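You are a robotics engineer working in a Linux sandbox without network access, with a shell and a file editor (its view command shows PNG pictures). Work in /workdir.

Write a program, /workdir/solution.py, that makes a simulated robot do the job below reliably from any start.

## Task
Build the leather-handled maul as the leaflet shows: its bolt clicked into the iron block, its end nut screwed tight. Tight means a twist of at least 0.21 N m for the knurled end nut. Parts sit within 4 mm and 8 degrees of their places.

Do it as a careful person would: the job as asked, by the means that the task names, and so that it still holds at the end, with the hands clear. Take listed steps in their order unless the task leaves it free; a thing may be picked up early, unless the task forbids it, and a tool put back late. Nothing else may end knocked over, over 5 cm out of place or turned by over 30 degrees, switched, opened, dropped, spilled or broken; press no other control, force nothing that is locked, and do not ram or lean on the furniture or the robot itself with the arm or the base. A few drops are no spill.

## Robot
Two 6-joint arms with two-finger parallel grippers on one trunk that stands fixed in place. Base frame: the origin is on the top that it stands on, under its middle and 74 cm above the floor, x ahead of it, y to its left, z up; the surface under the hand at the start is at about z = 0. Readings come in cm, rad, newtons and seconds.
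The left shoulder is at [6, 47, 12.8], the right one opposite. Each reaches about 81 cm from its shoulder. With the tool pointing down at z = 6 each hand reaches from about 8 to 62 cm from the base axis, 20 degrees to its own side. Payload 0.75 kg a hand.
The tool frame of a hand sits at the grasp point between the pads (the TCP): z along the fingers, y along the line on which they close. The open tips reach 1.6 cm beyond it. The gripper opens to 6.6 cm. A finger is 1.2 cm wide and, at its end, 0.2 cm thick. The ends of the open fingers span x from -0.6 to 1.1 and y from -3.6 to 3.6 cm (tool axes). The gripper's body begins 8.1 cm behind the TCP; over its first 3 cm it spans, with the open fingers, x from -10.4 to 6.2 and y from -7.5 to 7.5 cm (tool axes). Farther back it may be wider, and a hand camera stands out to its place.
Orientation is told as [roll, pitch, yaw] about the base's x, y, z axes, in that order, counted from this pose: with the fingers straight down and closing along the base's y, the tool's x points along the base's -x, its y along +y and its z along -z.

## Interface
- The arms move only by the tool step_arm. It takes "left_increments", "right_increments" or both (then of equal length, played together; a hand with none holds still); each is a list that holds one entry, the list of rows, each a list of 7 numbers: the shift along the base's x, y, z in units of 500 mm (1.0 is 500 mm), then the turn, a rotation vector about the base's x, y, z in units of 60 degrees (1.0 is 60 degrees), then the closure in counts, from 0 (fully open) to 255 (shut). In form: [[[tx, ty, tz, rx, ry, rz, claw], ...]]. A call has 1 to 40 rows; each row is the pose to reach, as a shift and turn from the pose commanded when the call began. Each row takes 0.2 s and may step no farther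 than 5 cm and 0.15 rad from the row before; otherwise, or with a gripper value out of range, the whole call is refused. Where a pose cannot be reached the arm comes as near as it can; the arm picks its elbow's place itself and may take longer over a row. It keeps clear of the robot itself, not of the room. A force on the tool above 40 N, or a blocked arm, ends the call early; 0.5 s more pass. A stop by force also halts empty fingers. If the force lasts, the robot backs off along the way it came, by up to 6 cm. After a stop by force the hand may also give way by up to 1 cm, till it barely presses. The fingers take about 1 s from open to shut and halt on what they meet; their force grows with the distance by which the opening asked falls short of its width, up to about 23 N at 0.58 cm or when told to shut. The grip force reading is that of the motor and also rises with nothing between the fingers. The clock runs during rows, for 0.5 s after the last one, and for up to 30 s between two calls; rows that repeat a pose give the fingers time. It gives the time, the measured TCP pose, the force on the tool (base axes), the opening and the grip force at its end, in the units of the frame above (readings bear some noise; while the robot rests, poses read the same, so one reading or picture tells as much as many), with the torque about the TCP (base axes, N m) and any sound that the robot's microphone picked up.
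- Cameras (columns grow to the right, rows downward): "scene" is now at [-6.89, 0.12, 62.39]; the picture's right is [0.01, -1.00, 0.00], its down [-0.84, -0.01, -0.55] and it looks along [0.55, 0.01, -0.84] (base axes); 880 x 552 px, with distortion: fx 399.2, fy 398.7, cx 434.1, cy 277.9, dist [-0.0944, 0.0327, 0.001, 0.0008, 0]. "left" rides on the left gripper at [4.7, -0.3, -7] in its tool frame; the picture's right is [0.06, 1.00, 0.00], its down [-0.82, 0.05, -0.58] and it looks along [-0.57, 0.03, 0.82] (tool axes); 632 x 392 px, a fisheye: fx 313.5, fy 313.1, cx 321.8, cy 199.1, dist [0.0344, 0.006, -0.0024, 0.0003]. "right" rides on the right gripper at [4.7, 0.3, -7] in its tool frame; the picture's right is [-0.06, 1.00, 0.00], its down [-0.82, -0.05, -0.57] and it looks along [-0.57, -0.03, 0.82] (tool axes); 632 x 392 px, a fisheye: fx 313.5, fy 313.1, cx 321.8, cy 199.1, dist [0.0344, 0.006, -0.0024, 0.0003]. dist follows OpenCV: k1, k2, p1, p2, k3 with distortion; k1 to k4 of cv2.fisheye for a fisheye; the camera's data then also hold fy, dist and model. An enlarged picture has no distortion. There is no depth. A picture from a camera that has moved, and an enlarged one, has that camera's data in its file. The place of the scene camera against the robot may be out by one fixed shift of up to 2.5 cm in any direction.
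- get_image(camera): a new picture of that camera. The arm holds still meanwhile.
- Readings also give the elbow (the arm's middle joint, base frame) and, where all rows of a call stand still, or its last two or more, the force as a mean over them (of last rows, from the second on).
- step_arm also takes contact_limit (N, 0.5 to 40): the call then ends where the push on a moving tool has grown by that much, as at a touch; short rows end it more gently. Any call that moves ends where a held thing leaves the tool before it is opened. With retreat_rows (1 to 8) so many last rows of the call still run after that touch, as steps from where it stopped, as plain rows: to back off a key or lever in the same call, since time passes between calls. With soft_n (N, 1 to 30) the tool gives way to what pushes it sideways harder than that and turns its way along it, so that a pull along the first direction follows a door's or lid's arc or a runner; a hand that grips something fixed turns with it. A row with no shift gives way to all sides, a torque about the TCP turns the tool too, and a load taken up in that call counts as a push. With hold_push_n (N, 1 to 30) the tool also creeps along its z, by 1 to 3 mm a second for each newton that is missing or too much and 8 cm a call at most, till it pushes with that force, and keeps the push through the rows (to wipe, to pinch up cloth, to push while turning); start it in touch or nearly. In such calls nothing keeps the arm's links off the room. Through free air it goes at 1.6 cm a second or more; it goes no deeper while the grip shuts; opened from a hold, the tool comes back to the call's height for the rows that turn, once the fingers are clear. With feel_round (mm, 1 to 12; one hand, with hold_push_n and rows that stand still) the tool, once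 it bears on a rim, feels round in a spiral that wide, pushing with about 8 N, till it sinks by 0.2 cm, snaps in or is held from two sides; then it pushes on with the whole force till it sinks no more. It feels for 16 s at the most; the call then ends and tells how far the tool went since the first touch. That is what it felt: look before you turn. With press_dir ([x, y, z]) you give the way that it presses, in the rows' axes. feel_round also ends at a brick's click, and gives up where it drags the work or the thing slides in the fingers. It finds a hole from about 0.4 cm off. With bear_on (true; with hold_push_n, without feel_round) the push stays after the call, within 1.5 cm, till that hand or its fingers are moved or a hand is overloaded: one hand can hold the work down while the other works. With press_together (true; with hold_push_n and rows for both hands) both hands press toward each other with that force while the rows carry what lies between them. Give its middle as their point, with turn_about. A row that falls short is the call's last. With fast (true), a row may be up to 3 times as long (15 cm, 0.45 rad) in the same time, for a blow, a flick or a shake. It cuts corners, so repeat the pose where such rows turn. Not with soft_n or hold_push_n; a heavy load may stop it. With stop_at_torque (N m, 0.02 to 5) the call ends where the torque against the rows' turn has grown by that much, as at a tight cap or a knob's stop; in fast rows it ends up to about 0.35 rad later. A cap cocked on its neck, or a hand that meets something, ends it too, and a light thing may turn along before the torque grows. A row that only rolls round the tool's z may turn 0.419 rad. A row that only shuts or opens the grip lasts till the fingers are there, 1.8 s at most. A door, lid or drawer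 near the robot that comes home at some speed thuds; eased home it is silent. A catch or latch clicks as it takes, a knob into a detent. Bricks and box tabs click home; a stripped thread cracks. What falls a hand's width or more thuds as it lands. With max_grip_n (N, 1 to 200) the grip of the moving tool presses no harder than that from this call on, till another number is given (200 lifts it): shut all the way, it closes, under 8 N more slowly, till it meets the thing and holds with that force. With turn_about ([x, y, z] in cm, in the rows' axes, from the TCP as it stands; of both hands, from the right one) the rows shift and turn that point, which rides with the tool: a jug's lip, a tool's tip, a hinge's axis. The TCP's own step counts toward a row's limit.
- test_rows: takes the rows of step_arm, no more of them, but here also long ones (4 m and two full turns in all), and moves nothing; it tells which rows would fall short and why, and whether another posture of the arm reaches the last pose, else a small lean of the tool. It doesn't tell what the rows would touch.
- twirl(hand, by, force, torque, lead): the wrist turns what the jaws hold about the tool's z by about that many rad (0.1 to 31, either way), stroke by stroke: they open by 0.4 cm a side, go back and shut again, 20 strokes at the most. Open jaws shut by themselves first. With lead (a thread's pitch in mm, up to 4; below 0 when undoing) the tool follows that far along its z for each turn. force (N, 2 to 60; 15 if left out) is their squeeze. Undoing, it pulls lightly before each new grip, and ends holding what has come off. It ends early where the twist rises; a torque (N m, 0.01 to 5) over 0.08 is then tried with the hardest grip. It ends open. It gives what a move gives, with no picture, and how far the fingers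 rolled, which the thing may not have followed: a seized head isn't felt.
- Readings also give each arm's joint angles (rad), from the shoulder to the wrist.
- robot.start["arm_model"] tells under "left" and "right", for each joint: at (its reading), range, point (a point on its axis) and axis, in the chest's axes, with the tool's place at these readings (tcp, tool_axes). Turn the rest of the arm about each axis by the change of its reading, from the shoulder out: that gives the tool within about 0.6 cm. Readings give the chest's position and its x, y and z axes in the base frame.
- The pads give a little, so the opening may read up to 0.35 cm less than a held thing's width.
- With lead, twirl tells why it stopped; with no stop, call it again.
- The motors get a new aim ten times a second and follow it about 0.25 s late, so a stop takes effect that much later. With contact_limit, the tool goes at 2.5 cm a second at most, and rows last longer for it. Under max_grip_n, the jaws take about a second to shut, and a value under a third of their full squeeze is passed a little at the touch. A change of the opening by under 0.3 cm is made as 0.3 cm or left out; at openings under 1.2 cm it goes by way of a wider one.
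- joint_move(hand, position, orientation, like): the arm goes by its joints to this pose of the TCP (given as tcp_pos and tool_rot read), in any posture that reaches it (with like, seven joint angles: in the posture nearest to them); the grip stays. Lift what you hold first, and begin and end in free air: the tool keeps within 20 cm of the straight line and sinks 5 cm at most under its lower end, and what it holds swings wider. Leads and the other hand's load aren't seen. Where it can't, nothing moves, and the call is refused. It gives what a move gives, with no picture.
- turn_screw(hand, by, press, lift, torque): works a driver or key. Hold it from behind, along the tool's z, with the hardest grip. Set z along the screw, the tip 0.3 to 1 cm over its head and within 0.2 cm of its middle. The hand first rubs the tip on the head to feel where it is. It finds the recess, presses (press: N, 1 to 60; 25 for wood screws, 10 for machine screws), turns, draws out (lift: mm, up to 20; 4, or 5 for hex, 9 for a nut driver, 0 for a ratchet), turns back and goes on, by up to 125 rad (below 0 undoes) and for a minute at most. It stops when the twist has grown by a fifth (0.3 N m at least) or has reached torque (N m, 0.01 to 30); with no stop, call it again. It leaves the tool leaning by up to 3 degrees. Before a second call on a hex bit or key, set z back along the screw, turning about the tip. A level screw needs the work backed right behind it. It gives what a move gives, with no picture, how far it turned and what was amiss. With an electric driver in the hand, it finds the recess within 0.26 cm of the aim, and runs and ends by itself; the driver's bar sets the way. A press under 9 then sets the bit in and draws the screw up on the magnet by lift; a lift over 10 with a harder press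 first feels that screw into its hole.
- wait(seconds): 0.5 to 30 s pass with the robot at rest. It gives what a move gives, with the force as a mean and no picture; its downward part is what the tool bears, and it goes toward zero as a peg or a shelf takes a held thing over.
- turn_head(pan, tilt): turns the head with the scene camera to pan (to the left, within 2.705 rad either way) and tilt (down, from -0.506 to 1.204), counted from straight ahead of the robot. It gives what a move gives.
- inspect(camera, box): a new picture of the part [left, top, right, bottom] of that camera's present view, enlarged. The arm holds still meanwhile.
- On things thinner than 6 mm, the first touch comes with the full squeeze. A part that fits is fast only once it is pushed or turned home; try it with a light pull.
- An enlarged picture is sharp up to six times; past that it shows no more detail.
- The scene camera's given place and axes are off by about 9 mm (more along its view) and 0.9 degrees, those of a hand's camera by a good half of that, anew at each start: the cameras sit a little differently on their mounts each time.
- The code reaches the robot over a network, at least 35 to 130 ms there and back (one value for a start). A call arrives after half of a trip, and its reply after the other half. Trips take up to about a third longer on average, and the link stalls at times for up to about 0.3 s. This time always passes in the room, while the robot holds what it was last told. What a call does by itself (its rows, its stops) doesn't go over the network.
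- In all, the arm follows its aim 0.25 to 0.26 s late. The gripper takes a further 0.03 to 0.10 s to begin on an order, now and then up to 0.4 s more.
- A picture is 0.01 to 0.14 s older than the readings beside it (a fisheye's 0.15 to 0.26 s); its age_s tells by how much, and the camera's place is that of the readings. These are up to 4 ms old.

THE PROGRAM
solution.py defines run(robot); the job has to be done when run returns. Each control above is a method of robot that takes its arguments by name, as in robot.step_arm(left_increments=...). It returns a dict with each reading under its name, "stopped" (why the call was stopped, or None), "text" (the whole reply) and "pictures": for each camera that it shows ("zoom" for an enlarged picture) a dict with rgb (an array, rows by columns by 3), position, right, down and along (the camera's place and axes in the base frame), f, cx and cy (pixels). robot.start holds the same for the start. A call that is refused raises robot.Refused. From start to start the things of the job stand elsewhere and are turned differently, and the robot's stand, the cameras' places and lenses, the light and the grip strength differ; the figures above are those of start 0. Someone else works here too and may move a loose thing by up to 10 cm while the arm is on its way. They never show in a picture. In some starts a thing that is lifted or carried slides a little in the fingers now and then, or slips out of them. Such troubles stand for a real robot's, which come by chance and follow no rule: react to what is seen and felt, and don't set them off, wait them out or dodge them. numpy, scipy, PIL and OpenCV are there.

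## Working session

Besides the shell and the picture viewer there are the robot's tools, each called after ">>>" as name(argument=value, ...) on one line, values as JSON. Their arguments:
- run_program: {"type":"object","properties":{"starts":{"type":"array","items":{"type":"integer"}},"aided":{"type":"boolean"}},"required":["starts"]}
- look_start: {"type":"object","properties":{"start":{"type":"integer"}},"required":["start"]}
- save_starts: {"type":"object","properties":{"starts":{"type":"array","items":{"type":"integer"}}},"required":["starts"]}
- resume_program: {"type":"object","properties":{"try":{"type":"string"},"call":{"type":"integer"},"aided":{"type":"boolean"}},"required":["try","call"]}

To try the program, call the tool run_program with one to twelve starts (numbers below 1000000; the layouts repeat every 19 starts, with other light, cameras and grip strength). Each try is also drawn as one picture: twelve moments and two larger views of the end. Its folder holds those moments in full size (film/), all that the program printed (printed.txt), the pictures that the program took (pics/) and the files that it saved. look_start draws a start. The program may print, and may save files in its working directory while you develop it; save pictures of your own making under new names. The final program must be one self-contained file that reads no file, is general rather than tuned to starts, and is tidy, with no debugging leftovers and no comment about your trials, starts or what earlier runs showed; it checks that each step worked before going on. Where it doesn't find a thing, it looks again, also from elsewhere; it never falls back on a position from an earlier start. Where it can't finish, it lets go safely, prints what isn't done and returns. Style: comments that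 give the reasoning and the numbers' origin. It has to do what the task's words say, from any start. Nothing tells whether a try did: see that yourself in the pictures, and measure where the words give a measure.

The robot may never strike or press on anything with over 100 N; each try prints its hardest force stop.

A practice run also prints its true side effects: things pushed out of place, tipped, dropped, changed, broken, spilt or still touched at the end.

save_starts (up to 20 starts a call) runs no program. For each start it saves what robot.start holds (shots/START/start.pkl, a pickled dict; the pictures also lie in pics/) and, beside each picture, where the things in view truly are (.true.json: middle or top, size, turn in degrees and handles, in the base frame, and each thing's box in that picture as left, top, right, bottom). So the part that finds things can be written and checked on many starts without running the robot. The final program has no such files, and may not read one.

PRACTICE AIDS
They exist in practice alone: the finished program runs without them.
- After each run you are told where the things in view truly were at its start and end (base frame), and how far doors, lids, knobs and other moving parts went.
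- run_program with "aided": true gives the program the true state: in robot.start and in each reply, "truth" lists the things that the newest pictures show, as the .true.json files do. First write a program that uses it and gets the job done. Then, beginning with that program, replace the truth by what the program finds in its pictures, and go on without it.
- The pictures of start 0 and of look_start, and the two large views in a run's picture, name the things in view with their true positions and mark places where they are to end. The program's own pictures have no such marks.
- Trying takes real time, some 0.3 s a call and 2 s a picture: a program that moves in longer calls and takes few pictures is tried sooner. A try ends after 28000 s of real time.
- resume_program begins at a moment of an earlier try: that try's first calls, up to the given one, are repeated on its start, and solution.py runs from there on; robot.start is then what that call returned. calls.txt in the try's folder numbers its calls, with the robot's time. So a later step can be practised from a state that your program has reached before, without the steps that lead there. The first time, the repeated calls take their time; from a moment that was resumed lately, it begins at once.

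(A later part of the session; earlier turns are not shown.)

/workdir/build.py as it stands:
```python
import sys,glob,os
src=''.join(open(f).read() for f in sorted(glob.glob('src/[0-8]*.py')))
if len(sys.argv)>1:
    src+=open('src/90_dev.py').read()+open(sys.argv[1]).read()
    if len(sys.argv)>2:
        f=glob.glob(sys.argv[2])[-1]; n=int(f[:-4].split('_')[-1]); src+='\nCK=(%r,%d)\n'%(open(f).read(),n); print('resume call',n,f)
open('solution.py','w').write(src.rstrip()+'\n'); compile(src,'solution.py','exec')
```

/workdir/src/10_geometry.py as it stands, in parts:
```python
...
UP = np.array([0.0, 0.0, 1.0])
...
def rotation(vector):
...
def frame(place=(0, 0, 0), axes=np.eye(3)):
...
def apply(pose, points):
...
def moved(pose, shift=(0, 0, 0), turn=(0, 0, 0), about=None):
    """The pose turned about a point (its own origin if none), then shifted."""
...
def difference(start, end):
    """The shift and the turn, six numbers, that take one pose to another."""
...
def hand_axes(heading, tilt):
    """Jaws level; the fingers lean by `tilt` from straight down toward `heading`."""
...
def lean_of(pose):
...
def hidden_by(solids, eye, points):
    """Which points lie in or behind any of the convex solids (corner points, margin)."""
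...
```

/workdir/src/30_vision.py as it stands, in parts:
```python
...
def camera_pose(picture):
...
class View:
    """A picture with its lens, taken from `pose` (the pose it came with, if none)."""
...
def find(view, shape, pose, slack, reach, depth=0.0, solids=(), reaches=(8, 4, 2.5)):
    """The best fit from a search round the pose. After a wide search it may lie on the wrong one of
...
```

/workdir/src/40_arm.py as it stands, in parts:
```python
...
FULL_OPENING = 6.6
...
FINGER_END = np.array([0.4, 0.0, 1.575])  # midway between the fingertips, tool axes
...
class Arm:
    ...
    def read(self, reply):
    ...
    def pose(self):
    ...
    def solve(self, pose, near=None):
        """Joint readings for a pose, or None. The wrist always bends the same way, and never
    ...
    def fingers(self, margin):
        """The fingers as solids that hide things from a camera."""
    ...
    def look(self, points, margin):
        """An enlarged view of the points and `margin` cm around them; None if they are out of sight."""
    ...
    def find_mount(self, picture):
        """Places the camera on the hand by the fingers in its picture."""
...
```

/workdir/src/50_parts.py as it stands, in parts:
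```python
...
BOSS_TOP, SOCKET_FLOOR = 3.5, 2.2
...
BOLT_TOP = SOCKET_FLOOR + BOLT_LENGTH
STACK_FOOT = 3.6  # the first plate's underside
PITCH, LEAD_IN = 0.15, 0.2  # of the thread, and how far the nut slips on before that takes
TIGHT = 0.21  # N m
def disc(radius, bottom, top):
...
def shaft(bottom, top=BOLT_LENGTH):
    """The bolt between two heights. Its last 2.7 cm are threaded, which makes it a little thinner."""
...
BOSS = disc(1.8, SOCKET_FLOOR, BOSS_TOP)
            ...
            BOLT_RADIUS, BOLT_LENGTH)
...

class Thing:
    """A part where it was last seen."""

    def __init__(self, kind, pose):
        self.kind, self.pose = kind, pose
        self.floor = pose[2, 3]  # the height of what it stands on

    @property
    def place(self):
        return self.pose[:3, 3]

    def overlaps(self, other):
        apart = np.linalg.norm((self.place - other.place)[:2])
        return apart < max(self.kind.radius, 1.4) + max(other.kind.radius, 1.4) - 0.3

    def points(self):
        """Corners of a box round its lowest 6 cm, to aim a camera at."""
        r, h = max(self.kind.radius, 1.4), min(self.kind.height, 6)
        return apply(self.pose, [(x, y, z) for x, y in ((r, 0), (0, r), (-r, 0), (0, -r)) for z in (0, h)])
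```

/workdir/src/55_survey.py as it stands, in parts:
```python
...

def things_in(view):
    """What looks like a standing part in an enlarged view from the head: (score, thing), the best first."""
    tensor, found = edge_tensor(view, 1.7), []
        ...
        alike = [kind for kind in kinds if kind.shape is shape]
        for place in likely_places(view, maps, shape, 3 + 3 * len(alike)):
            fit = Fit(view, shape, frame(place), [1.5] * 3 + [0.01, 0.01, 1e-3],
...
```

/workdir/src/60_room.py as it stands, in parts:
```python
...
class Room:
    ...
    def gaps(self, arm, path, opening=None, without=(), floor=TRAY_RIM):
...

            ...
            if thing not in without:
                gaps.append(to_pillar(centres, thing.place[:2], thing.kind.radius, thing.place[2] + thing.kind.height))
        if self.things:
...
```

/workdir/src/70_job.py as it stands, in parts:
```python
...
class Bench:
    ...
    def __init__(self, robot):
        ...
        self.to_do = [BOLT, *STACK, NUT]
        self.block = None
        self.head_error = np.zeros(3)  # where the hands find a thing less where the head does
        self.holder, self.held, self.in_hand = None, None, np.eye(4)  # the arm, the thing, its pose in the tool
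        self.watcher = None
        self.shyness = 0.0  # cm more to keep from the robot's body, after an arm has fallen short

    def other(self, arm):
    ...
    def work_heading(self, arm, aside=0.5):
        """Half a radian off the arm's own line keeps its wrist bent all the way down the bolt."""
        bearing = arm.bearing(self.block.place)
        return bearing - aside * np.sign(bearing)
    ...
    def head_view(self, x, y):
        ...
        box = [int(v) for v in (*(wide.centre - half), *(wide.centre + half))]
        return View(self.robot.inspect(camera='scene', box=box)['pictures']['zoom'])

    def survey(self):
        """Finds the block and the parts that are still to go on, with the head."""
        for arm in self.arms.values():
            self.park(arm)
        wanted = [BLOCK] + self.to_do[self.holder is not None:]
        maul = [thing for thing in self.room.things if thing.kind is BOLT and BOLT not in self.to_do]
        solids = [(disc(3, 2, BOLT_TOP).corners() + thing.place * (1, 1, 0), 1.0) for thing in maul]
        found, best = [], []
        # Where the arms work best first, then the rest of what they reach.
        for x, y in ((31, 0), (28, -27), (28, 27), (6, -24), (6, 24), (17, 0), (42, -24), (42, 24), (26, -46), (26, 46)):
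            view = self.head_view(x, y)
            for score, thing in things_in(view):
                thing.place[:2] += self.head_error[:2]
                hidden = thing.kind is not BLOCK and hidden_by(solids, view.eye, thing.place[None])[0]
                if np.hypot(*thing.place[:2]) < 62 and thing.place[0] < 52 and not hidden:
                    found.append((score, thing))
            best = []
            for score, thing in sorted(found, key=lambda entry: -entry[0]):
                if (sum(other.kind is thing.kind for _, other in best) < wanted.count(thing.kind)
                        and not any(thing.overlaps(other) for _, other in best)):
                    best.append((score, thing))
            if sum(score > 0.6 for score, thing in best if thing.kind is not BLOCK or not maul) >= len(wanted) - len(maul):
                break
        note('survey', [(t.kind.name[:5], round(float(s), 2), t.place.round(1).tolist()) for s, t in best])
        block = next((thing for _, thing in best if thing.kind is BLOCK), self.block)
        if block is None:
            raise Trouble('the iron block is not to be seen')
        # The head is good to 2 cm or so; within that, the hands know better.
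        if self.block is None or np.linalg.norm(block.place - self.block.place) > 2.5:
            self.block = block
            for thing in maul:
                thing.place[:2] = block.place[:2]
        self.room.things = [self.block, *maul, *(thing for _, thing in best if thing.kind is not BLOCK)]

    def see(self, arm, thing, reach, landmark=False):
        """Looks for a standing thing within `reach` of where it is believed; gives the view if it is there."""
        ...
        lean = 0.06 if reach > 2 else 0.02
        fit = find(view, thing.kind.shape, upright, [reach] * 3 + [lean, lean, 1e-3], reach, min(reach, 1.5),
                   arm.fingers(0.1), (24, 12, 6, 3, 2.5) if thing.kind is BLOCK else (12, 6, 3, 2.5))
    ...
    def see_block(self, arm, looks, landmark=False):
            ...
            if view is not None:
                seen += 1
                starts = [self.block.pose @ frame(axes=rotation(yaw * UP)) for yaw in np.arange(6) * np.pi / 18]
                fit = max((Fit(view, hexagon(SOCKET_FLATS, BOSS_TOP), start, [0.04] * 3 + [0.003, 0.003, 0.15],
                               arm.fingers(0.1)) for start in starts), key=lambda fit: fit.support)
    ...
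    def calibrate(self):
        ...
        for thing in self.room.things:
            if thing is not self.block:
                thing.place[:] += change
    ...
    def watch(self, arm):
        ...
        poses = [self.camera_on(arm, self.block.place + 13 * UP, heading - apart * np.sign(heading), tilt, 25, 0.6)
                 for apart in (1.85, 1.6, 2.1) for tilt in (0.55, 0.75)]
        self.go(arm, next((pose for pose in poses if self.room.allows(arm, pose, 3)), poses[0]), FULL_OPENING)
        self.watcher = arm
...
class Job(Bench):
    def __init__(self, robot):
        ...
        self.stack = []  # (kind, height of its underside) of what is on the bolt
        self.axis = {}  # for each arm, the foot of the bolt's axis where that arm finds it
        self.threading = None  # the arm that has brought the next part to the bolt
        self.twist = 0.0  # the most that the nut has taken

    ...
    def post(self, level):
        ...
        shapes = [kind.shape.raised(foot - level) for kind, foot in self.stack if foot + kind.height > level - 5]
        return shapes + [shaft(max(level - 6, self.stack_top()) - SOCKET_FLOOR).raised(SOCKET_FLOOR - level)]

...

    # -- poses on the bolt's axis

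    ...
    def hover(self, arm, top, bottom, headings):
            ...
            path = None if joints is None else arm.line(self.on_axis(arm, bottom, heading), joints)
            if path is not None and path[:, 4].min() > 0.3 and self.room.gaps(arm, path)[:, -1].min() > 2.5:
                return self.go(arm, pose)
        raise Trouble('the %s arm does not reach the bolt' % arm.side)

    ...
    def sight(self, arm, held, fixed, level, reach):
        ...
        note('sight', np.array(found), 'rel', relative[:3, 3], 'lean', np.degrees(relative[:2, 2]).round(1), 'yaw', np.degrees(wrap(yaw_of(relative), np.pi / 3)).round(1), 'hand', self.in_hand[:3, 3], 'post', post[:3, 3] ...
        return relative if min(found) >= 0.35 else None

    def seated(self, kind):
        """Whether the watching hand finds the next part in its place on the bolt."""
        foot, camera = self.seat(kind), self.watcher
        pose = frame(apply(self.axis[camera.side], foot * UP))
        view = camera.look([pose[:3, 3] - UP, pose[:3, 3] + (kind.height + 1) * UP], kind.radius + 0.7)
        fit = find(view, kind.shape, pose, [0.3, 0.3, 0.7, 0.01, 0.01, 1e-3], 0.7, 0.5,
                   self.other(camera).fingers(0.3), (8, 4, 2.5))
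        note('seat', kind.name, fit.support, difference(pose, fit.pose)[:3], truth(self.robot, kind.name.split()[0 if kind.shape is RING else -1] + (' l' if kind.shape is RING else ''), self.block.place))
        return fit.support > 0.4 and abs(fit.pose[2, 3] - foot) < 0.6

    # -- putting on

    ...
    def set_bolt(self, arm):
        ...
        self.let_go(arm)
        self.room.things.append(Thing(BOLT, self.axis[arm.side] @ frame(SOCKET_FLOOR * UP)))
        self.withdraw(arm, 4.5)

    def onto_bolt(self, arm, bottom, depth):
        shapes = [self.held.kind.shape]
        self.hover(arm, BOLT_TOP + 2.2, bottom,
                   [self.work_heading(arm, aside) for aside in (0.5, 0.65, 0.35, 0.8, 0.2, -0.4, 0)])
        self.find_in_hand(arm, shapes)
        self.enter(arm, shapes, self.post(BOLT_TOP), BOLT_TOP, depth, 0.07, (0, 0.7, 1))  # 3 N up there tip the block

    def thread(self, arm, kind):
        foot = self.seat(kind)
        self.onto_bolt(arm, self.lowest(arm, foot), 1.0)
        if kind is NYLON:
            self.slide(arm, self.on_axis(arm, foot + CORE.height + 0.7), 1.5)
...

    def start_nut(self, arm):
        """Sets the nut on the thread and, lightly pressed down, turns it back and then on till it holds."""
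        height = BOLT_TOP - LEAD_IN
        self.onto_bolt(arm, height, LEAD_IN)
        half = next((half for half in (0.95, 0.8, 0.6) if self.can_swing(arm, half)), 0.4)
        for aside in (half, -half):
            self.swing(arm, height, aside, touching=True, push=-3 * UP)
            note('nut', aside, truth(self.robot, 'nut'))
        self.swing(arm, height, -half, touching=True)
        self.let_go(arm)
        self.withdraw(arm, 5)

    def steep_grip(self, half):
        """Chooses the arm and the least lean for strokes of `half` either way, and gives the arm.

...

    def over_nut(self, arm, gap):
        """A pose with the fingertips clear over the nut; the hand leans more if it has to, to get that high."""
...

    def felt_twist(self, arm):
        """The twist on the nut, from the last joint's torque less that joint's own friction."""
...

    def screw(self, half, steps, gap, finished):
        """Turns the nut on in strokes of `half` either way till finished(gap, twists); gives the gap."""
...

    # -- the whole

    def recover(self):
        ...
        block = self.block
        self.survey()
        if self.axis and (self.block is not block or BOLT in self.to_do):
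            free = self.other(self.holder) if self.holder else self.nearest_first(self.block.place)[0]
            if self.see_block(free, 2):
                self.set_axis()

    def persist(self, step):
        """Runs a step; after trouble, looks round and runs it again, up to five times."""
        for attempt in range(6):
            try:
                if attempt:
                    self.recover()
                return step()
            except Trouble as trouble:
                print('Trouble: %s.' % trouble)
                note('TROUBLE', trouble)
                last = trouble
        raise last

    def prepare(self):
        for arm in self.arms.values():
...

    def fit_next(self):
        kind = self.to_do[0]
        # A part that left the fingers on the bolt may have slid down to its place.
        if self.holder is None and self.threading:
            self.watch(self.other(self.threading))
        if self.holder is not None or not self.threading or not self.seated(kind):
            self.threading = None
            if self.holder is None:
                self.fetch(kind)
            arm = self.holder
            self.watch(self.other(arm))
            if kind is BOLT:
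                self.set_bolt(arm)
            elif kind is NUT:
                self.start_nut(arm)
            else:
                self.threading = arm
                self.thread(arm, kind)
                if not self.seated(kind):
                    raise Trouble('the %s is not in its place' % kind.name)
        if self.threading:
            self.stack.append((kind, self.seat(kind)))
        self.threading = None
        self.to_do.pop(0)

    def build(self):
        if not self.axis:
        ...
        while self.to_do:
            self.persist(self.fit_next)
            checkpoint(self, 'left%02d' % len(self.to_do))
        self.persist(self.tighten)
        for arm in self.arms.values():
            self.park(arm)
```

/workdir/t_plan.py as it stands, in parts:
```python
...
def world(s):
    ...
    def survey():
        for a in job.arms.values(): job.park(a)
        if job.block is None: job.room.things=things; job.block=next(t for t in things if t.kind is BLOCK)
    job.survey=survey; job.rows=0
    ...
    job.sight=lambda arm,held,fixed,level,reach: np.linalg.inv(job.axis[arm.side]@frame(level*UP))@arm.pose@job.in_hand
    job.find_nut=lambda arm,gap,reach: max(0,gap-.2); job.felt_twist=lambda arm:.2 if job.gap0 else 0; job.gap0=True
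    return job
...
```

```bash
cd /workdir && python3 - <<'EOF'
import re
def sub(f,a,b,n=1):
    s=open(f).read(); assert s.count(a)>=1,(f,a); open(f,'w').write(s.replace(a,b) if n==0 else s.replace(a,b,n))
P='src/50_parts.py'; J='src/70_job.py'; R='src/60_room.py'; S='src/55_survey.py'
s=open(P).read(); s=s[:s.index('class Thing:')]+'''class Thing:
    """A part where it was last seen."""

    def __init__(self, kind, pose):
        self.kind, self.pose, self.shape = kind, pose, kind.shape
        self.floor = pose[2, 3]  # the height of what it stands on

    @property
    def place(self):
        return self.pose[:3, 3]

    def pillars(self):
        """Upright cylinders (middle, radius, top) that hold it."""
        return [(self.place[:2], self.kind.radius, self.place[2] + self.kind.height)]

    def overlaps(self, other):
        apart = np.linalg.norm((self.place - other.place)[:2])
        return apart < max(self.kind.radius, 1.4) + max(other.kind.radius, 1.4) - 0.3

    def points(self):
        """Corners of a box round its lowest 6 cm, to aim a camera at."""
        r, h = max(self.kind.radius, 1.4), min(self.kind.height, 6)
        return apply(self.pose, [(x, y, z) for x, y in ((r, 0), (0, r), (-r, 0), (0, -r)) for z in (0, h)])


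class Maul(Thing):
    """The block and what is on it so far."""

    def __init__(self, pose):
        super().__init__(BLOCK, pose)
        self.parts = []  # the kind of each, and the height of its underside

    @property
    def top(self):
        """Of the stack on the bolt."""
        return max([STACK_FOOT] + [foot + kind.height for kind, foot in self.parts[1:]])

    def seat(self, kind):
        """The height of the next part's underside. The nylon head goes over the core, down to the same plate."""
        return SOCKET_FLOOR if kind is BOLT else self.parts[-1][1] if kind is NYLON else self.top

    def add(self, kind):
        self.parts.append((kind, self.seat(kind)))
        self.shape = Group(IRON, BOSS, *(kind.shape.raised(foot) for kind, foot in self.parts[1:4]))

    def post(self, level):
        """The shapes that stand on the axis from 5 cm under `level` up, in a frame at that level."""
        shapes = [kind.shape.raised(foot - level) for kind, foot in self.parts[1:] if foot + kind.height > level - 5]
        return shapes + [shaft(max(level - 6, self.top) - SOCKET_FLOOR).raised(SOCKET_FLOOR - level)]

    def pillars(self):
        return [(self.place[:2], kind.radius, foot + kind.height) for kind, foot in [(BLOCK, 0), *self.parts]]

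    def hides(self, eye, thing):
        solids = [(disc(radius, 0, top).corners() + (*middle, 0), 1.0) for middle, radius, top in self.pillars()[1:]]
        return hidden_by(solids, eye, thing.place[None])[0]


'''; open(P,'w').write(s)
sub(R,'''                gaps.append(to_pillar(centres, thing.place[:2], thing.kind.radius, thing.place[2] + thing.kind.height))''',
'''                gaps += [to_pillar(centres, *pillar) for pillar in thing.pillars()]''')
sub(S,'''def things_in(view):
    """What looks like a standing part in an enlarged view from the head: (score, thing), the best first."""''','''def things_in(view, maul):
    """What looks like a standing part in an enlarged view from above: (score, thing), the best first."""''')
sub(S,'''        for place in likely_places(view, maps, shape, 3 + 3 * len(alike)):''','''        shape = maul.shape if maul and BLOCK in alike else shape
        for place in likely_places(view, maps, shape, 3 + 3 * len(alike)):''')
s=open(J).read()
s=s.replace('self.block.','self.maul.').replace('self.block)','self.maul)').replace('self.block,','self.maul,').replace('self.block = None','self.maul = None').replace('self.block is None','self.maul is None').replace('is not self.block:','is not self.maul:')
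s=s.replace('self.stack_top()','self.maul.top').replace('self.post(','self.maul.post(').replace('self.seat(','self.maul.seat(')
open(J,'w').write(s)
EOF
grep -n "self.block\|self.stack" src/70_job.py; python3 - <<'EOF'
import pickle
L=pickle.load(open('/workdir/runs/023_start25/log.pkl','rb'))
for e in L[::-1]:
    t=e.get('r',{}).get('truth')
    if t:
        t=t['things'] if isinstance(t,dict) else t
        c=[x for x in t if 'core' in x['name']]
        if c: print(e['call'],c); break
EOF
```

```text
130:            self.block = block
280:        self.stack = []  # (kind, height of its underside) of what is on the bolt
291:        shapes = [kind.shape.raised(foot - level) for kind, foot in self.stack if foot + kind.height > level - 5]
295:        return max([STACK_FOOT] + [foot + kind.height for kind, foot in self.stack])
299:        return self.stack[-1][1] if kind is NYLON else self.maul.top
587:        block = self.block
589:        if self.axis and (self.block is not block or BOLT in self.to_do):
637:            self.stack.append((kind, self.maul.seat(kind)))
196 [{'name': 'steel core weight', 'centre': [32.7, 9.2, 2.3], 'size': [3.1, 3.1, 5.4], 'yaw': -132.0, 'tilt': 82, 'foot_top_z': [-0.3, 4.8]}]
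```

```bash
cd /workdir && python3 - <<'EOF'
def sub(f,a,b,n=1):
    s=open(f).read(); assert s.count(a)>=1,(f,a); open(f,'w').write(s.replace(a,b) if n==0 else s.replace(a,b,n))
def between(f,a,b,new):
    s=open(f).read(); i=s.index(a); j=s.index(b,i); open(f,'w').write(s[:i]+new+s[j:])
P='src/50_parts.py'; J='src/70_job.py'; R='src/60_room.py'; S='src/55_survey.py'; V='src/30_vision.py'
between(J,'    def survey(self):','    def see(self',
'''    def survey(self):
        """Finds the block and the parts that are still to go on, with the head."""
        for arm in self.arms.values():
            self.park(arm)
        wanted = [BLOCK] + self.to_do[self.holder is not None:]
        found, best = [], []
        # Where the arms work best first, then the rest of what they reach.
        for x, y in ((31, 0), (28, -27), (28, 27), (6, -24), (6, 24), (17, 0), (42, -24), (42, 24), (26, -46), (26, 46)):
            view = self.head_view(x, y)
            for score, thing in things_in(view, self.maul):
                hidden = self.maul and thing.kind is not BLOCK and self.maul.hides(view.eye, thing)
                if np.hypot(*thing.place[:2]) < 62 and thing.place[0] < 52 and not hidden:
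                    found.append((score, thing))
            best = []
            for score, thing in sorted(found, key=lambda entry: -entry[0]):
                if (sum(other.kind is thing.kind for _, other in best) < wanted.count(thing.kind)
                        and not any(thing.overlaps(other) for _, other in best)):
                    best.append((score, thing))
            if sum(score > 0.6 or thing.kind is BLOCK for score, thing in best) == len(wanted):
                break
        note('survey', [(t.kind.name[:5], round(float(s), 2), t.place.round(1).tolist()) for s, t in best])
        block = next((thing for _, thing in best if thing.kind is BLOCK), self.maul)
        if block is None:
            raise Trouble('the iron block is not to be seen')
        self.maul = self.maul or Maul(block.pose)
        if np.linalg.norm(block.place - self.maul.place) > 2.5:  # the head is good to 2 cm; within that, the hands know better
            self.maul.pose = block.pose
        self.room.things = [self.maul, *(thing for _, thing in best if thing.kind is not BLOCK)]

''')
sub(J,'''        return View(self.robot.inspect(camera='scene', box=box)['pictures']['zoom'])
''','''        picture = self.robot.inspect(camera='scene', box=box)['pictures']['zoom']
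        return View(picture, moved(camera_pose(picture), self.head_error))
''')
sub(J,'fit = find(view, thing.kind.shape, upright,','fit = find(view, thing.shape, upright,')
sub(J,'''                seen += 1
                starts =''','''                seen += 1
            if view is not None and not self.maul.parts:
                starts =''')
sub(J,'''        self.watcher = None
        self.shyness''','''        self.watcher = None
        self.attempt = 0  # how often the present step has gone wrong
        self.shyness''')
sub(J,'''                 for apart in (1.85, 1.6, 2.1) for tilt in (0.55, 0.75)]
''','''                 for apart in np.roll((1.85, 1.6, 2.1), -(self.attempt // 2)) for tilt in (0.55, 0.75)]
''')
between(J,'        self.stack = []','        self.axis = {}','')
between(J,'    def post(self, level):','    # -- poses on the bolt','')
sub(J,'''        self.twist = 0.0  # the most''','''        self.gap = 0.0  # under the nut
        self.twist = 0.0  # the most''')
sub(J,'''            if path is not None and path[:, 4].min() > 0.3 and self.room.gaps(arm, path)[:, -1].min() > 2.5:
                return self.go(arm, pose)
''','''            if path is not None and path[:, 4].min() > 0.3:
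                gaps = self.room.gaps(arm, path, without=[self.maul], floor=0).min(0)
                if gaps.min() > 0.3 and gaps[-1] > 2.5:
                    return self.go(arm, pose)
''')
sub(J,'return relative if min(found) >= 0.35 else None','return relative if sorted(found)[1] >= 0.35 else None  # shiny parts can be lost to one camera')
between(J,'    def seated(self','    # -- putting on','''    def seated(self, kind):
        """Whether the watching hand finds the next part in its place on the bolt."""
        foot, camera = self.maul.seat(kind) + self.gap, self.watcher
        pose = frame(apply(self.axis[camera.side], foot * UP))
        view = camera.look([pose[:3, 3] - UP, pose[:3, 3] + (kind.height + 1) * UP], kind.radius + 0.7)
        fit = find(view, kind.shape, pose, [0.3, 0.3, 0.7, 0.01, 0.01, 1e-3], 0.7, 0.5,
                   self.other(camera).fingers(0.3), (8, 4, 2.5))
        note('seat', kind.name, fit.support, difference(pose, fit.pose)[:3], truth(self.robot, kind.name.split()[0 if kind.shape is RING else -1] + (' l' if kind.shape is RING else ''), self.maul.place))
        return fit.support > 0.35 and abs(fit.pose[2, 3] - foot) < 0.6

''')
sub(J,'''        self.room.things.append(Thing(BOLT, self.axis[arm.side] @ frame(SOCKET_FLOOR * UP)))
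''','''        self.maul.add(BOLT)
''')
sub(J,'''    def onto_bolt(self, arm, bottom, depth):
        shapes = [self.held.kind.shape]
        self.hover(arm, BOLT_TOP + 2.2, bottom,
                   [self.work_heading(arm, aside) for aside in (0.5, 0.65, 0.35, 0.8, 0.2, -0.4, 0)])
''','''    def onto_bolt(self, arm, bottom, depth, headings):
        shapes = [self.held.kind.shape]
        self.hover(arm, BOLT_TOP + 2.2, bottom, headings)
''')
sub(J,'''        self.onto_bolt(arm, self.lowest(arm, foot), 1.0)
''','''        self.onto_bolt(arm, self.lowest(arm, foot), 1.0,
                       [self.work_heading(arm, aside) for aside in (0.5, 0.65, 0.35, 0.8, 0.2, -0.4, 0)])
''')
between(J,'    def start_nut(self','    def steep_grip','''    def start_nut(self, arm):
        """Sets the nut on the thread and, lightly pressed down, turns it on."""
        height, bearing = BOLT_TOP - LEAD_IN, arm.bearing(self.maul.place)
        first = max(self.work_heading(arm), bearing)  # it is turned clockwise from there
        self.onto_bolt(arm, height, LEAD_IN, first + np.array([0, 0.15, -0.15, 0.3, 0.5]))
        self.gap = height - self.maul.top
        half = next((half for half in (0.95, 0.8, 0.6) if self.can_swing(arm, half)), 0.4)
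        self.swing(arm, height, -half, touching=True, push=-3 * UP)
        note('nut', truth(self.robot, 'nut'), truth(self.robot, 'iron'))
        self.swing(arm, height, -half, touching=True)
        self.let_go(arm)
        self.withdraw(arm, 5)

''')
between(J,'    def over_nut(self','    def felt_twist','''    def over_nut(self, arm):
        """A pose with the fingertips clear over the nut; the hand leans more if it has to, to get that high."""
        pose = self.on_axis(arm, self.maul.top + self.gap + 3, arm.bearing(self.maul.place))
        poses = [moved(pose, turn=-more * pose[:3, 1], about=apply(pose, FINGER_END)) for more in (0, 0.1, 0.2, 0.35)]
        return next((pose for pose in poses if arm.solve(pose) is not None), poses[-1])

    def find_nut(self, arm, reach):
        """Finds the top of the maul from above, and the gap under the nut."""
        level = self.maul.top
        pose = frame(apply(self.axis[arm.side], level * UP))
        view = arm.look([pose[:3, 3] - UP, pose[:3, 3] + 2.5 * UP], 2 + reach)
        fits = [(find(view, Group(*self.maul.post(level)[:-1], NUT.shape.raised(gap)), pose,
                      [reach] * 3 + [0.01, 0.01, 1e-3], reach, reach, arm.fingers(0.08), (10, 5, 3, 2.5)), gap)
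                for gap in np.unique(np.maximum(self.gap + np.array([-0.07, 0, 0.07]), 0))]
        fit, gap = max(fits, key=lambda entry: entry[0].support)
        note('nut seen', [round(float(f.support), 2) for f, _ in fits], 'gap', gap, difference(pose, fit.pose)[:3], truth(self.robot, 'nut'))
        if fit.support < 0.3:
            raise Trouble('the nut is not to be seen on the bolt')
        self.axis[arm.side], self.gap = frame(fit.pose[:3, 3] - level * UP), gap

''')
between(J,'    def screw(self','    # -- the whole','''    def screw(self, half, steps, finished):
        """Turns the nut on in strokes of `half` either way till finished(twists); gives each stroke's twist."""
        arm = self.steep_grip(half)
        self.park(self.other(arm))
        self.go(arm, self.over_nut(arm), 5.0)
        self.find_nut(arm, 1.0 + 0.3 * self.attempt)
        self.slide(arm, self.on_axis(arm, self.maul.top + self.gap + 0.3), 1.0)
        twists = []
        while not finished(twists):
            self.swing(arm, self.maul.top + self.gap, half)
            self.find_nut(arm, 0.4)
            height = self.maul.top + self.gap
            off = (np.linalg.inv(self.axis[arm.side]) @ arm.pose @ self.in_hand)[:3, 3] - height * UP
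            if np.hypot(*off[:2]) > 0.2 or abs(off[2]) > 0.35:
                self.swing(arm, height, half)
            arm.grip(0)
            if abs(arm.opening - 2 * NUT.radius) > 0.4:
                raise Trouble('the fingers missed the nut')
            self.gap, felt = max(0, self.gap - PITCH * half / np.pi), []
            for aside in np.linspace(half, -half, steps + 1)[1:]:
                self.swing(arm, self.maul.top + self.gap, aside, touching=True)
                felt.append(self.felt_twist(arm))
            twists.append(max(felt))
            note('stroke', 'off', off, 'felt', np.array(felt), [(t[1]) for n in ('nut', 'pommel', 'iron') for t in truth(self.robot, n)], self.robot.last[arm.side + '_finger_force'])
            arm.grip(4.6)
        self.slide(arm, self.over_nut(arm), about=apply(arm.pose, FINGER_END))
        return twists

    def tighten(self):
        """Runs the nut down in long strokes, then tightens it in short ones, feeling the twist as it goes."""
        if self.gap > 0.01:
            self.screw(0.95, 1, lambda twists: len(twists) > 24 or self.gap < 0.01 or max(twists, default=0) > 0.13)
        checkpoint(self, 'rundown')

        def tight(twists):
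            return np.sum(np.array(twists) > 1.25 * TIGHT) >= 3 or np.sum(np.array(twists) > 0.13) >= 6

        self.twist = max(self.screw(0.6, 8, lambda twists: len(twists) > 12 or tight(twists)))
        if self.twist < TIGHT or self.gap > 0.15:
            raise Trouble('the nut has taken %.2f N m, and stands %.1f mm over the pommel' % (self.twist, 10 * self.gap))

''')
between(J,'        block = self.block\n','    def prepare','''        self.survey()
        if self.axis:
            free = self.other(self.holder) if self.holder else self.nearest_first(self.maul.place)[0]
            if self.see_block(free, 2):
                self.set_axis()

    def persist(self, step):
        """Runs a step; after trouble, looks round and runs it again, up to seven times."""
        for self.attempt in range(8):
            try:
                if self.attempt:
                    self.recover()
                return step()
            except Trouble as trouble:
                print('Trouble: %s.' % trouble)
                note('TROUBLE', trouble)
                last = trouble
        raise last

''')
between(J,'    def fit_next(self','    def build(self','''    def fit_next(self):
        kind = self.to_do[0]
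        # A part that left the fingers on the bolt may have slid down to its place.
        if self.holder is None and self.threading:
            self.watch(self.other(self.threading))
        if self.holder is not None or not self.threading or not self.seated(kind):
            if self.holder is None:
                self.gap = 0.0
                self.fetch(kind)
            arm = self.holder
            self.watch(self.other(arm))
            if kind is BOLT:
                return self.set_bolt(arm)
            self.threading = arm
            if kind is NUT:
                self.start_nut(arm)
            else:
                self.thread(arm, kind)
            if not self.seated(kind):
                raise Trouble('the %s is not in its place' % kind.name)
        if kind is NUT:
            self.tighten()
        self.maul.add(kind)

''')
sub(J,'''            self.persist(self.fit_next)
            checkpoint(self, 'left%02d' % len(self.to_do))
        self.persist(self.tighten)
''','''            self.persist(self.fit_next)
            self.to_do, self.threading = self.to_do[1:], None
            checkpoint(self, 'left%02d' % len(self.to_do))
''')
EOF
sed -i 's/job\.block/job.maul/g' t_plan.py && python3 - <<'EOF'
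s=open('/workdir/t_plan.py').read()
s=s.replace("job.room.things=things; job.maul=next(t for t in things if t.kind is BLOCK)","job.maul=Maul(next(t for t in things if t.kind is BLOCK).pose); job.room.things=[job.maul]+[t for t in things if t.kind is not BLOCK]")
s=s.replace("job.find_nut=lambda arm,gap,reach: max(0,gap-.2); job.felt_twist=lambda arm:.2 if","job.find_nut=lambda arm,reach: setattr(job,'gap',max(0,job.gap-.2)); job.felt_twist=lambda arm:.3 if job.gap<.01 and")
open('/workdir/t_plan.py','w').write(s)
EOF
(python3 t_plan.py 0 1 2 3 4 5 6 7 8 9 > tmp/p1.txt 2>&1 &); python3 t_plan.py 10 11 12 13 14 15 16 17 18 2>&1 | cut -c1-260; sleep 20; cut -c1-260 tmp/p1.txt
```

```text
10 bol end drop5.9 cor nyl end fer tan bla red bla tan pom end steep left 20.0 steep left 12.000000000000002 12s
11 bol end drop5.9 cor nyl end fer tan bla red bla tan (r c5.7 h-152) pom end steep right 0.0 steep right 0.0 11s
12 bol end drop5.9 cor nyl end fer tan bla red bla tan pom end steep right 0.0 steep right 0.0 12s
13 bol end drop5.9 cor nyl end fer tan bla red bla tan pom end steep right 0.0 steep right 0.0 11s
14 bol end drop5.9 cor nyl end fer tan bla red bla tan pom end steep right 0.0 steep right 0.0 10s
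15 bol end drop5.9 cor nyl end fer tan bla red bla tan pom end steep right 0.0 steep right 0.0 12s
16 bol end drop5.9 cor nyl end fer tan bla red bla tan pom end steep right 0.0 steep right 0.0 11s
17 bol end drop5.9 cor nyl end fer tan bla red bla tan (r c4.0 h-152) pom end steep left 0.0 steep left 0.0 11s
18 bol end drop5.9 cor nyl end fer tan bla red bla tan pom end steep right 8.0 steep right 4.0 12s
0 bol end drop5.9 cor nyl end fer tan bla red bla tan pom end steep right 24.000000000000004 steep right 16.0 11s
1 bol end drop5.9 cor nyl end fer tan bla red bla tan (r c4.2 h-152) pom end steep right 4.0 steep right 4.0 11s
2 bol end drop5.9 cor nyl end fer tan bla red bla tan (r c5.4 h-152) pom end steep left 20.0 steep left 16.0 12s
3 bol end drop5.9 cor nyl (l c4.8 h152) end fer tan bla red bla tan pom end steep left 0.0 steep left 0.0 12s
4 bol end drop5.9 cor nyl end fer tan bla red bla tan pom end steep right 0.0 steep right 0.0 10s
5 bol end drop5.9 cor nyl end fer tan bla red bla tan pom end steep right 0.0 steep right 0.0 12s
6 bol end drop5.9 cor nyl end fer tan bla red bla tan pom end steep right 0.0 steep right 0.0 11s
7 bol end drop5.9 cor nyl end fer tan bla red bla tan pom end steep right 0.0 steep right 0.0 12s
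8 bol end drop5.9 cor nyl end fer tan bla red bla tan pom end steep left 4.0 steep left 4.0 11s
9 bol end drop5.9 cor nyl end fer tan bla red bla tan pom end steep left 0.0 steep left 0.0 12s
```

```bash
cd /workdir && python3 - <<'EOF'
def sub(f,a,b,n=1):
    s=open(f).read(); assert s.count(a)>=1,(f,a); open(f,'w').write(s.replace(a,b) if n==0 else s.replace(a,b,n))
J='src/70_job.py'
sub(J,'''                self.gap = 0.0
                self.fetch(kind)''','''                self.fetch(kind)''')
sub(J,'''        self.onto_bolt(arm, height, LEAD_IN, first + np.array([0, 0.15, -0.15, 0.3, 0.5]))
        self.gap = height - self.maul.top
''','''        self.gap = height - self.maul.top
        self.onto_bolt(arm, height, LEAD_IN, first + np.array([0, 0.15, -0.15, 0.3, 0.5]))
''')
EOF
cat > xd.py <<'EOF'
def experiment(robot):
    job = Job(robot)
    rng = np.random.default_rng(int(abs(robot.start['left_tcp_pos'][0]) * 1000))
    for arm in job.arms.values():
        arm.find_mount(robot.start['pictures'][arm.side]); job.rise(arm, 28)
    job.persist(job.prepare)
    checkpoint(job, 'cal')
    order = [PLATE, TAN, CORE, BLACK, NUT, FERRULE, RED, POMMEL, NYLON, BOLT]
    for k, kind in enumerate(order):
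        try:
            thing = next(t for t in job.room.things if t.kind is kind)
            for arm in job.nearest_first(thing.place):
                job.park(job.other(arm))
                plan = job.plan_grasp(arm, thing)
                if plan is not None: break
            job.take(arm, thing, plan)
            forced = rng.random() < 0.5 and kind is not BOLT
            for _ in range(60):
                share = rng.uniform(0.1, 0.8)
                place = thing.place * (1 - share) + job.maul.place * share + rng.normal(0, 2, 3)
                place[2] = rng.uniform(9, 14) if forced or kind is BOLT else rng.uniform(10, 25)
                axes = arm.pose[:3, :3]
                if forced: axes = hand_axes(arm.bearing(place) + rng.uniform(-1, 1), rng.uniform(0.3, 1.2)) @ rotation(rng.uniform(-3, 3) * UP)
                pose = frame(place, axes)
                if forced and lean_of(pose @ job.in_hand) < (1.9 if kind in (NUT, FERRULE, POMMEL) else 1.1): continue
                if job.room.allows(arm, pose, 1.5): break
            else: pose = arm.pose
            job.go(arm, pose)
            lean = lean_of(arm.pose @ job.in_hand)
            job.let_go(arm); robot.wait(seconds=2)
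            job.rise(arm, 25); job.park(arm)
            robot.turn_head(pan=0.0, tilt=1.0); robot.get_image(camera='scene')
            note('DROP', kind.name, 'from', pose[:3, 3], 'lean', np.degrees(lean), truth(robot, kind.name.split()[0 if kind.shape is RING else -1] + (' l' if kind.shape is RING else '')))
        except (Trouble, TypeError) as t:
            note('TROUBLE', kind.name, t)
            for arm in job.arms.values():
                if job.holder is arm: job.let_go(arm)
                arm.grip(FULL_OPENING); job.rise(arm, 25)
    for arm in job.arms.values(): job.park(arm)
    seen = {}
    for x, y in ((31, 0), (28, -27), (28, 27), (6, -24), (6, 24), (17, 0), (42, -24), (42, 24)):
        v = job.head_view(x, y); LOG.append(dict(call=CALLS[0], name='view', cam=v.pose, what='head'))
        T = robot.truth; T = T['things'] if isinstance(T, dict) else T
        for t in T: seen[t['name'] + str(np.round(t['centre'][:2]))] = t
    job.room.things = [job.maul]
    for t in seen.values():
        if t['tilt'] < 3 and t['foot_top_z'][0] < 0.6 and not any(n in t['name'] for n in ('nut', 'ferrule', 'pommel')): continue
        place = np.array(t['centre']) + rng.normal(0, 1, 3) * (1, 1, 0)
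        if place[2] < -2: continue
        arm = job.nearest_first(place)[0]; job.park(job.other(arm)); n = 0
        for aside, tilt in ((0, 0.0), (1.0, 0.3), (-1.0, 0.3), (0, 0.4), (2.0, 0.2), (-2.0, 0.2)):
            pose = job.camera_on(arm, place, arm.bearing(place) + aside, tilt, 20, 0.45)
            if n == 2 or not job.room.allows(arm, pose, 3): continue
            try: job.go(arm, pose, FULL_OPENING)
            except Trouble: continue
            v = arm.look([place], 12 if 'bolt' in t['name'] else 6.5); n += 1
            LOG.append(dict(call=CALLS[0], name='view', cam=v.pose, what=t, place=place, solids=arm.fingers(0.1)))
    checkpoint(job, 'end')
EOF
python3 build.py xd.py
```

```text
(no output)
```

>>> run_program(starts=[40,41,42,43,44], aided=true)

```text
start 40: the program ran to its end; ended at 494 s after 230 calls; force stops 0; side effects: none; picture: runs/024_start40/film.png
truly, at the start (base frame, cm): iron block middle [36.3, 1.4, 1.8], turned -89.0 degrees; nylon maul head middle [35.1, 16.0, 3.2], turned -90.0 degrees; brass end plate middle [25.8, 30.5, 0.9], turned -90.0 degrees; brass end plate middle [25.8, 22.5, 0.9], turned -90.0 degrees; silver ferrule middle [25.8, 15.0, 1.2], turned -90.0 degrees; steel core weight middle [35.3, 23.0, 3.1], turned -90.0 degrees; tan leather grip ring middle [34.8, -16.5, 1.2], turned -90.0 degrees; black leather grip ring middle [26.3, -16.5, 1.2], turned -90.0 degrees; black leather grip ring middle [34.8, -30.5, 1.2], turned -90.0 degrees; red leather grip ring middle [34.8, -23.5, 1.2], turned -90.0 degrees; tan leather grip ring middle [26.3, -23.5, 1.2], turned -90.0 degrees; brass pommel middle [13.3, -34.3, 0.7], turned -6.0 degrees; long hex bolt middle [35.3, 30.5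, 10.6], turned -90.0 degrees; knurled end nut middle [30.8, -37.0, 1.4], turned -90.0 degrees; grip parts tray middle [30.3, -26.5, 0.7], turned -90.0 degrees; head parts tray middle [30.3, 23.0, 0.9], turned -90.0 degrees
truly, at the end (base frame, cm): iron block middle [36.3, 1.3, 1.8], turned -89.0 degrees; nylon maul head middle [31.5, 13.9, 3.1], turned 76.0 degrees; brass end plate middle [30.9, 8.4, 1.1], turned 59.0 degrees; brass end plate middle [25.8, 22.5, 0.9], turned -90.0 degrees; silver ferrule middle [21.9, 13.9, 1.7], turned -106.0 degrees; steel core weight middle [38.1, 11.5, 2.7], turned -125.0 degrees; tan leather grip ring middle [34.8, -16.5, 1.2], turned -90.0 degrees; black leather grip ring middle [26.3, -16.5, 1.2], turned -90.0 degrees; black leather grip ring middle [37.0, -19.2, 2.1], turned -10.0 degrees; red leather grip ring middle [32.5, -13.8, 2.0], turned -150.0 degrees; tan leather grip ring middle [29.6, -16.1, 1.9], turned -42.0 degrees; brass pommel middle [13.3, -34.3, 0.7], turned -6.0 degrees; long hex bolt middle [44.1, 25.1, 1.3], turned -39.0 degrees; knurled end nut middle [30.6, -38.0, 1.8], turned -80.0 degrees; grip parts tray middle [30.3, -26.5, 0.7], turned -90.0 degrees; head parts tray middle [30.3, 23.0, 0.9], turned -90.0 degrees

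start 41: the program ran to its end; ended at 482 s after 220 calls; force stops 0; side effects: none; picture: runs/024_start41/film.png
truly, at the start (base frame, cm): iron block middle [25.8, 4.4, 1.8], turned 18.0 degrees; nylon maul head middle [25.1, 21.0, 3.2], turned -90.0 degrees; brass end plate middle [15.8, 35.5, 0.9], turned -90.0 degrees; brass end plate middle [15.8, 27.5, 0.9], turned -90.0 degrees; silver ferrule middle [15.8, 20.0, 1.2], turned -90.0 degrees; steel core weight middle [25.3, 28.0, 3.1], turned -90.0 degrees; tan leather grip ring middle [24.8, -11.5, 1.2], turned -90.0 degrees; black leather grip ring middle [16.3, -11.5, 1.2], turned -90.0 degrees; black leather grip ring middle [24.8, -25.5, 1.2], turned -90.0 degrees; red leather grip ring middle [24.8, -18.5, 1.2], turned -90.0 degrees; tan leather grip ring middle [16.3, -18.5, 1.2], turned -90.0 degrees; brass pommel middle [5.9, -26.4, 0.7], turned 68.0 degrees; long hex bolt middle [25.3, 35.5, 10.6], turned -90.0 degrees; knurled end nut middle [20.8, -32.0, 1.4], turned -90.0 degrees; leaflet middle [47.3, 14.1, 13.3], turned -83.0 degrees; head parts tray middle [20.3, 28.0, 0.9], turned -90.0 degrees
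truly, at the end (base frame, cm): iron block middle [25.8, 4.4, 1.8], turned 18.0 degrees; nylon maul head middle [23.1, 17.2, 3.8], turned -99.0 degrees; brass end plate middle [18.7, 21.9, 0.9], turned -75.0 degrees; brass end plate middle [15.8, 27.5, 0.9], turned -90.0 degrees; silver ferrule middle [6.2, 2.9, 0.8], turned 63.0 degrees; steel core weight middle [24.1, 9.4, 4.9], turned -90.0 degrees; tan leather grip ring middle [24.8, -11.5, 1.2], turned -90.0 degrees; black leather grip ring middle [16.3, -11.5, 1.2], turned -90.0 degrees; black leather grip ring middle [21.3, -18.7, 2.1], turned -114.0 degrees; red leather grip ring middle [24.8, -18.6, 1.2], turned -91.0 degrees; tan leather grip ring middle [19.7, -9.0, 2.1], turned -90.0 degrees; brass pommel middle [6.0, -26.4, 0.7], turned 68.0 degrees; long hex bolt middle [23.2, 26.0, 10.6], turned -89.0 degrees; knurled end nut middle [20.8, -32.0, 1.4], turned -83.0 degrees; grip parts tray middle [20.3, -21.5, 0.7], turned -90.0 degrees; head parts tray middle [20.3, 28.0, 0.9], turned -90.0 degrees

start 42: the program ran to its end; ended at 482 s after 223 calls; force stops 0; side effects: maul nut was dropped, not set down; maul head was dropped, not set down; maul weight was dropped, not set down; picture: runs/024_start42/film.png
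truly, at the start (base frame, cm): iron block middle [24.2, -8.3, 1.8], turned -89.0 degrees; nylon maul head middle [30.1, 11.0, 3.2], turned -90.0 degrees; brass end plate middle [20.8, 25.5, 0.9], turned -90.0 degrees; brass end plate middle [20.8, 17.5, 0.9], turned -90.0 degrees; silver ferrule middle [20.8, 10.0, 1.2], turned -90.0 degrees; steel core weight middle [30.3, 18.0, 3.1], turned -90.0 degrees; tan leather grip ring middle [29.8, -21.5, 1.2], turned -90.0 degrees; black leather grip ring middle [21.3, -21.5, 1.2], turned -90.0 degrees; black leather grip ring middle [29.8, -35.5, 1.2], turned -90.0 degrees; red leather grip ring middle [29.8, -28.5, 1.2], turned -90.0 degrees; tan leather grip ring middle [21.3, -28.5, 1.2], turned -90.0 degrees; brass pommel middle [21.3, -36.0, 1.1], turned -90.0 degrees; long hex bolt middle [30.3, 25.5, 10.6], turned -90.0 degrees; knurled end nut middle [25.8, -42.0, 1.4], turned -90.0 degrees; head parts tray middle [25.3, 18.0, 0.9], turned -90.0 degrees; leaflet middle [53.6, 5.0, 13.3], turned -92.0 degrees
truly, at the end (base frame, cm): iron block middle [24.2, -8.3, 1.8], turned -89.0 degrees; nylon maul head middle [30.1, 1.5, 2.8], turned 168.0 degrees; brass end plate middle [20.6, 1.2, 0.5], turned -57.0 degrees; brass end plate middle [20.8, 17.5, 0.9], turned -90.0 degrees; silver ferrule middle [20.8, 10.0, 1.2], turned -85.0 degrees; steel core weight middle [22.3, 26.1, 2.0], turned -154.0 degrees; tan leather grip ring middle [29.8, -21.4, 1.2], turned -88.0 degrees; black leather grip ring middle [21.3, -21.5, 1.2], turned -90.0 degrees; black leather grip ring middle [32.5, -25.7, 1.7], turned 16.0 degrees; red leather grip ring middle [36.6, -12.8, 0.8], turned 66.0 degrees; tan leather grip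 ring middle [31.3, -4.9, 0.8], turned -35.0 degrees; brass pommel middle [21.6, -21.1, 2.7], turned -86.0 degrees; long hex bolt middle [39.1, 17.4, 1.3], turned 136.0 degrees; knurled end nut middle [22.8, -28.0, 1.7], turned -132.0 degrees; grip parts tray middle [25.3, -31.5, 0.7], turned -90.0 degrees; head parts tray middle [25.3, 18.0, 0.9], turned -90.0 degrees

start 43: the program ran to its end; ended at 460 s after 219 calls; force stops 0; side effects: maul grip on the floor; picture: runs/024_start43/film.png
truly, at the start (base frame, cm): iron block middle [31.7, -7.0, 1.8], turned 103.0 degrees; nylon maul head middle [30.1, 11.0, 3.2], turned -90.0 degrees; brass end plate middle [20.8, 25.5, 0.9], turned -90.0 degrees; brass end plate middle [20.8, 17.5, 0.9], turned -90.0 degrees; silver ferrule middle [20.8, 10.0, 1.2], turned -90.0 degrees; steel core weight middle [30.3, 18.0, 3.1], turned -90.0 degrees; tan leather grip ring middle [29.2, -21.4, 1.2], turned -93.0 degrees; black leather grip ring middle [20.8, -20.9, 1.2], turned -93.0 degrees; black leather grip ring middle [28.4, -35.4, 1.2], turned -93.0 degrees; red leather grip ring middle [28.8, -28.4, 1.2], turned -93.0 degrees; tan leather grip ring middle [20.3, -27.9, 1.2], turned -93.0 degrees; brass pommel middle [19.9, -35.4, 1.1], turned -93.0 degrees; long hex bolt middle [30.3, 25.5, 10.6], turned -90.0 degrees; knurled end nut middle [24.0, -41.7, 1.4], turned -93.0 degrees; leaflet middle [51.9, 2.8, 13.3], turned -90.0 degrees; head parts tray middle [25.3, 18.0, 0.9], turned -90.0 degrees
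truly, at the end (base frame, cm): iron block middle [31.7, -7.0, 1.8], turned 103.0 degrees; nylon maul head middle [32.2, 10.1, 3.6], turned -86.0 degrees; brass end plate middle [27.7, 6.9, 1.5], turned -62.0 degrees; brass end plate middle [20.8, 17.5, 0.9], turned -90.0 degrees; silver ferrule middle [20.8, 9.9, 1.2], turned -91.0 degrees; steel core weight middle [39.3, -0.8, 1.6], turned -152.0 degrees; tan leather grip ring middle [29.2, -21.5, 1.2], turned -94.0 degrees; black leather grip ring middle [20.8, -20.9, 1.2], turned -93.0 degrees; black leather grip ring middle [41.0, -30.8, 1.7], turned -77.0 degrees; red leather grip ring middle [19.4, -264.6, -72.3], turned -93.0 degrees; tan leather grip ring middle [13.6, -9.2, 0.8], turned -12.0 degrees; brass pommel middle [20.0, -35.5, 1.1], turned -96.0 degrees; long hex bolt middle [20.6, -0.8, 1.3], turned 165.0 degrees; knurled end nut middle [32.1, -21.5, 2.1], turned -54.0 degrees; grip parts tray middle [24.1, -31.2, 0.7], turned -93.0 degrees; head parts tray middle [25.3, 18.0, 0.9], turned -90.0 degrees

start 44: the program ran to its end; ended at 512 s after 239 calls; force stops 0; side effects: none; picture: runs/024_start44/film.png
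truly, at the start (base frame, cm): iron block middle [32.3, -10.6, 1.8], turned 8.0 degrees; nylon maul head middle [30.1, 6.0, 3.2], turned -90.0 degrees; brass end plate middle [20.8, 20.5, 0.9], turned -90.0 degrees; brass end plate middle [20.8, 12.5, 0.9], turned -90.0 degrees; silver ferrule middle [20.8, 5.0, 1.2], turned -90.0 degrees; steel core weight middle [30.3, 13.0, 3.1], turned -90.0 degrees; tan leather grip ring middle [29.8, -26.5, 1.2], turned -90.0 degrees; black leather grip ring middle [21.3, -26.5, 1.2], turned -90.0 degrees; black leather grip ring middle [29.8, -40.5, 1.2], turned -90.0 degrees; red leather grip ring middle [29.8, -33.5, 1.2], turned -90.0 degrees; tan leather grip ring middle [21.3, -33.5, 1.2], turned -90.0 degrees; brass pommel middle [21.3, -41.0, 1.1], turned -90.0 degrees; long hex bolt middle [30.3, 20.5, 10.6], turned -90.0 degrees; knurled end nut middle [25.8, -47.0, 1.4], turned -90.0 degrees; head parts tray middle [25.3, 13.0, 0.9], turned -90.0 degrees; leaflet middle [53.2, -5.5, 13.3], turned -94.0 degrees
truly, at the end (base frame, cm): iron block middle [32.3, -10.6, 1.8], turned 8.0 degrees; nylon maul head middle [35.2, -1.7, 3.2], turned -54.0 degrees; brass end plate middle [30.4, 2.1, 1.4], turned -92.0 degrees; brass end plate middle [20.8, 12.5, 0.9], turned -90.0 degrees; silver ferrule middle [24.3, 6.8, 1.2], turned -94.0 degrees; steel core weight middle [38.1, -4.9, 2.6], turned -13.0 degrees; tan leather grip ring middle [30.3, -38.5, 2.1], turned -178.0 degrees; black leather grip ring middle [21.3, -26.5, 1.2], turned -90.0 degrees; black leather grip ring middle [28.3, -20.2, 1.7], turned -53.0 degrees; red leather grip ring middle [32.3, -24.4, 2.1], turned 76.0 degrees; tan leather grip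 ring middle [21.2, -33.6, 1.2], turned -90.0 degrees; brass pommel middle [21.3, -41.0, 1.1], turned -92.0 degrees; long hex bolt middle [39.6, 11.0, 1.2], turned 120.0 degrees; knurled end nut middle [28.5, -25.2, 1.4], turned -93.0 degrees; grip parts tray middle [25.3, -36.5, 0.7], turned -90.0 degrees; head parts tray middle [25.3, 13.0, 0.9], turned -90.0 degrees
```

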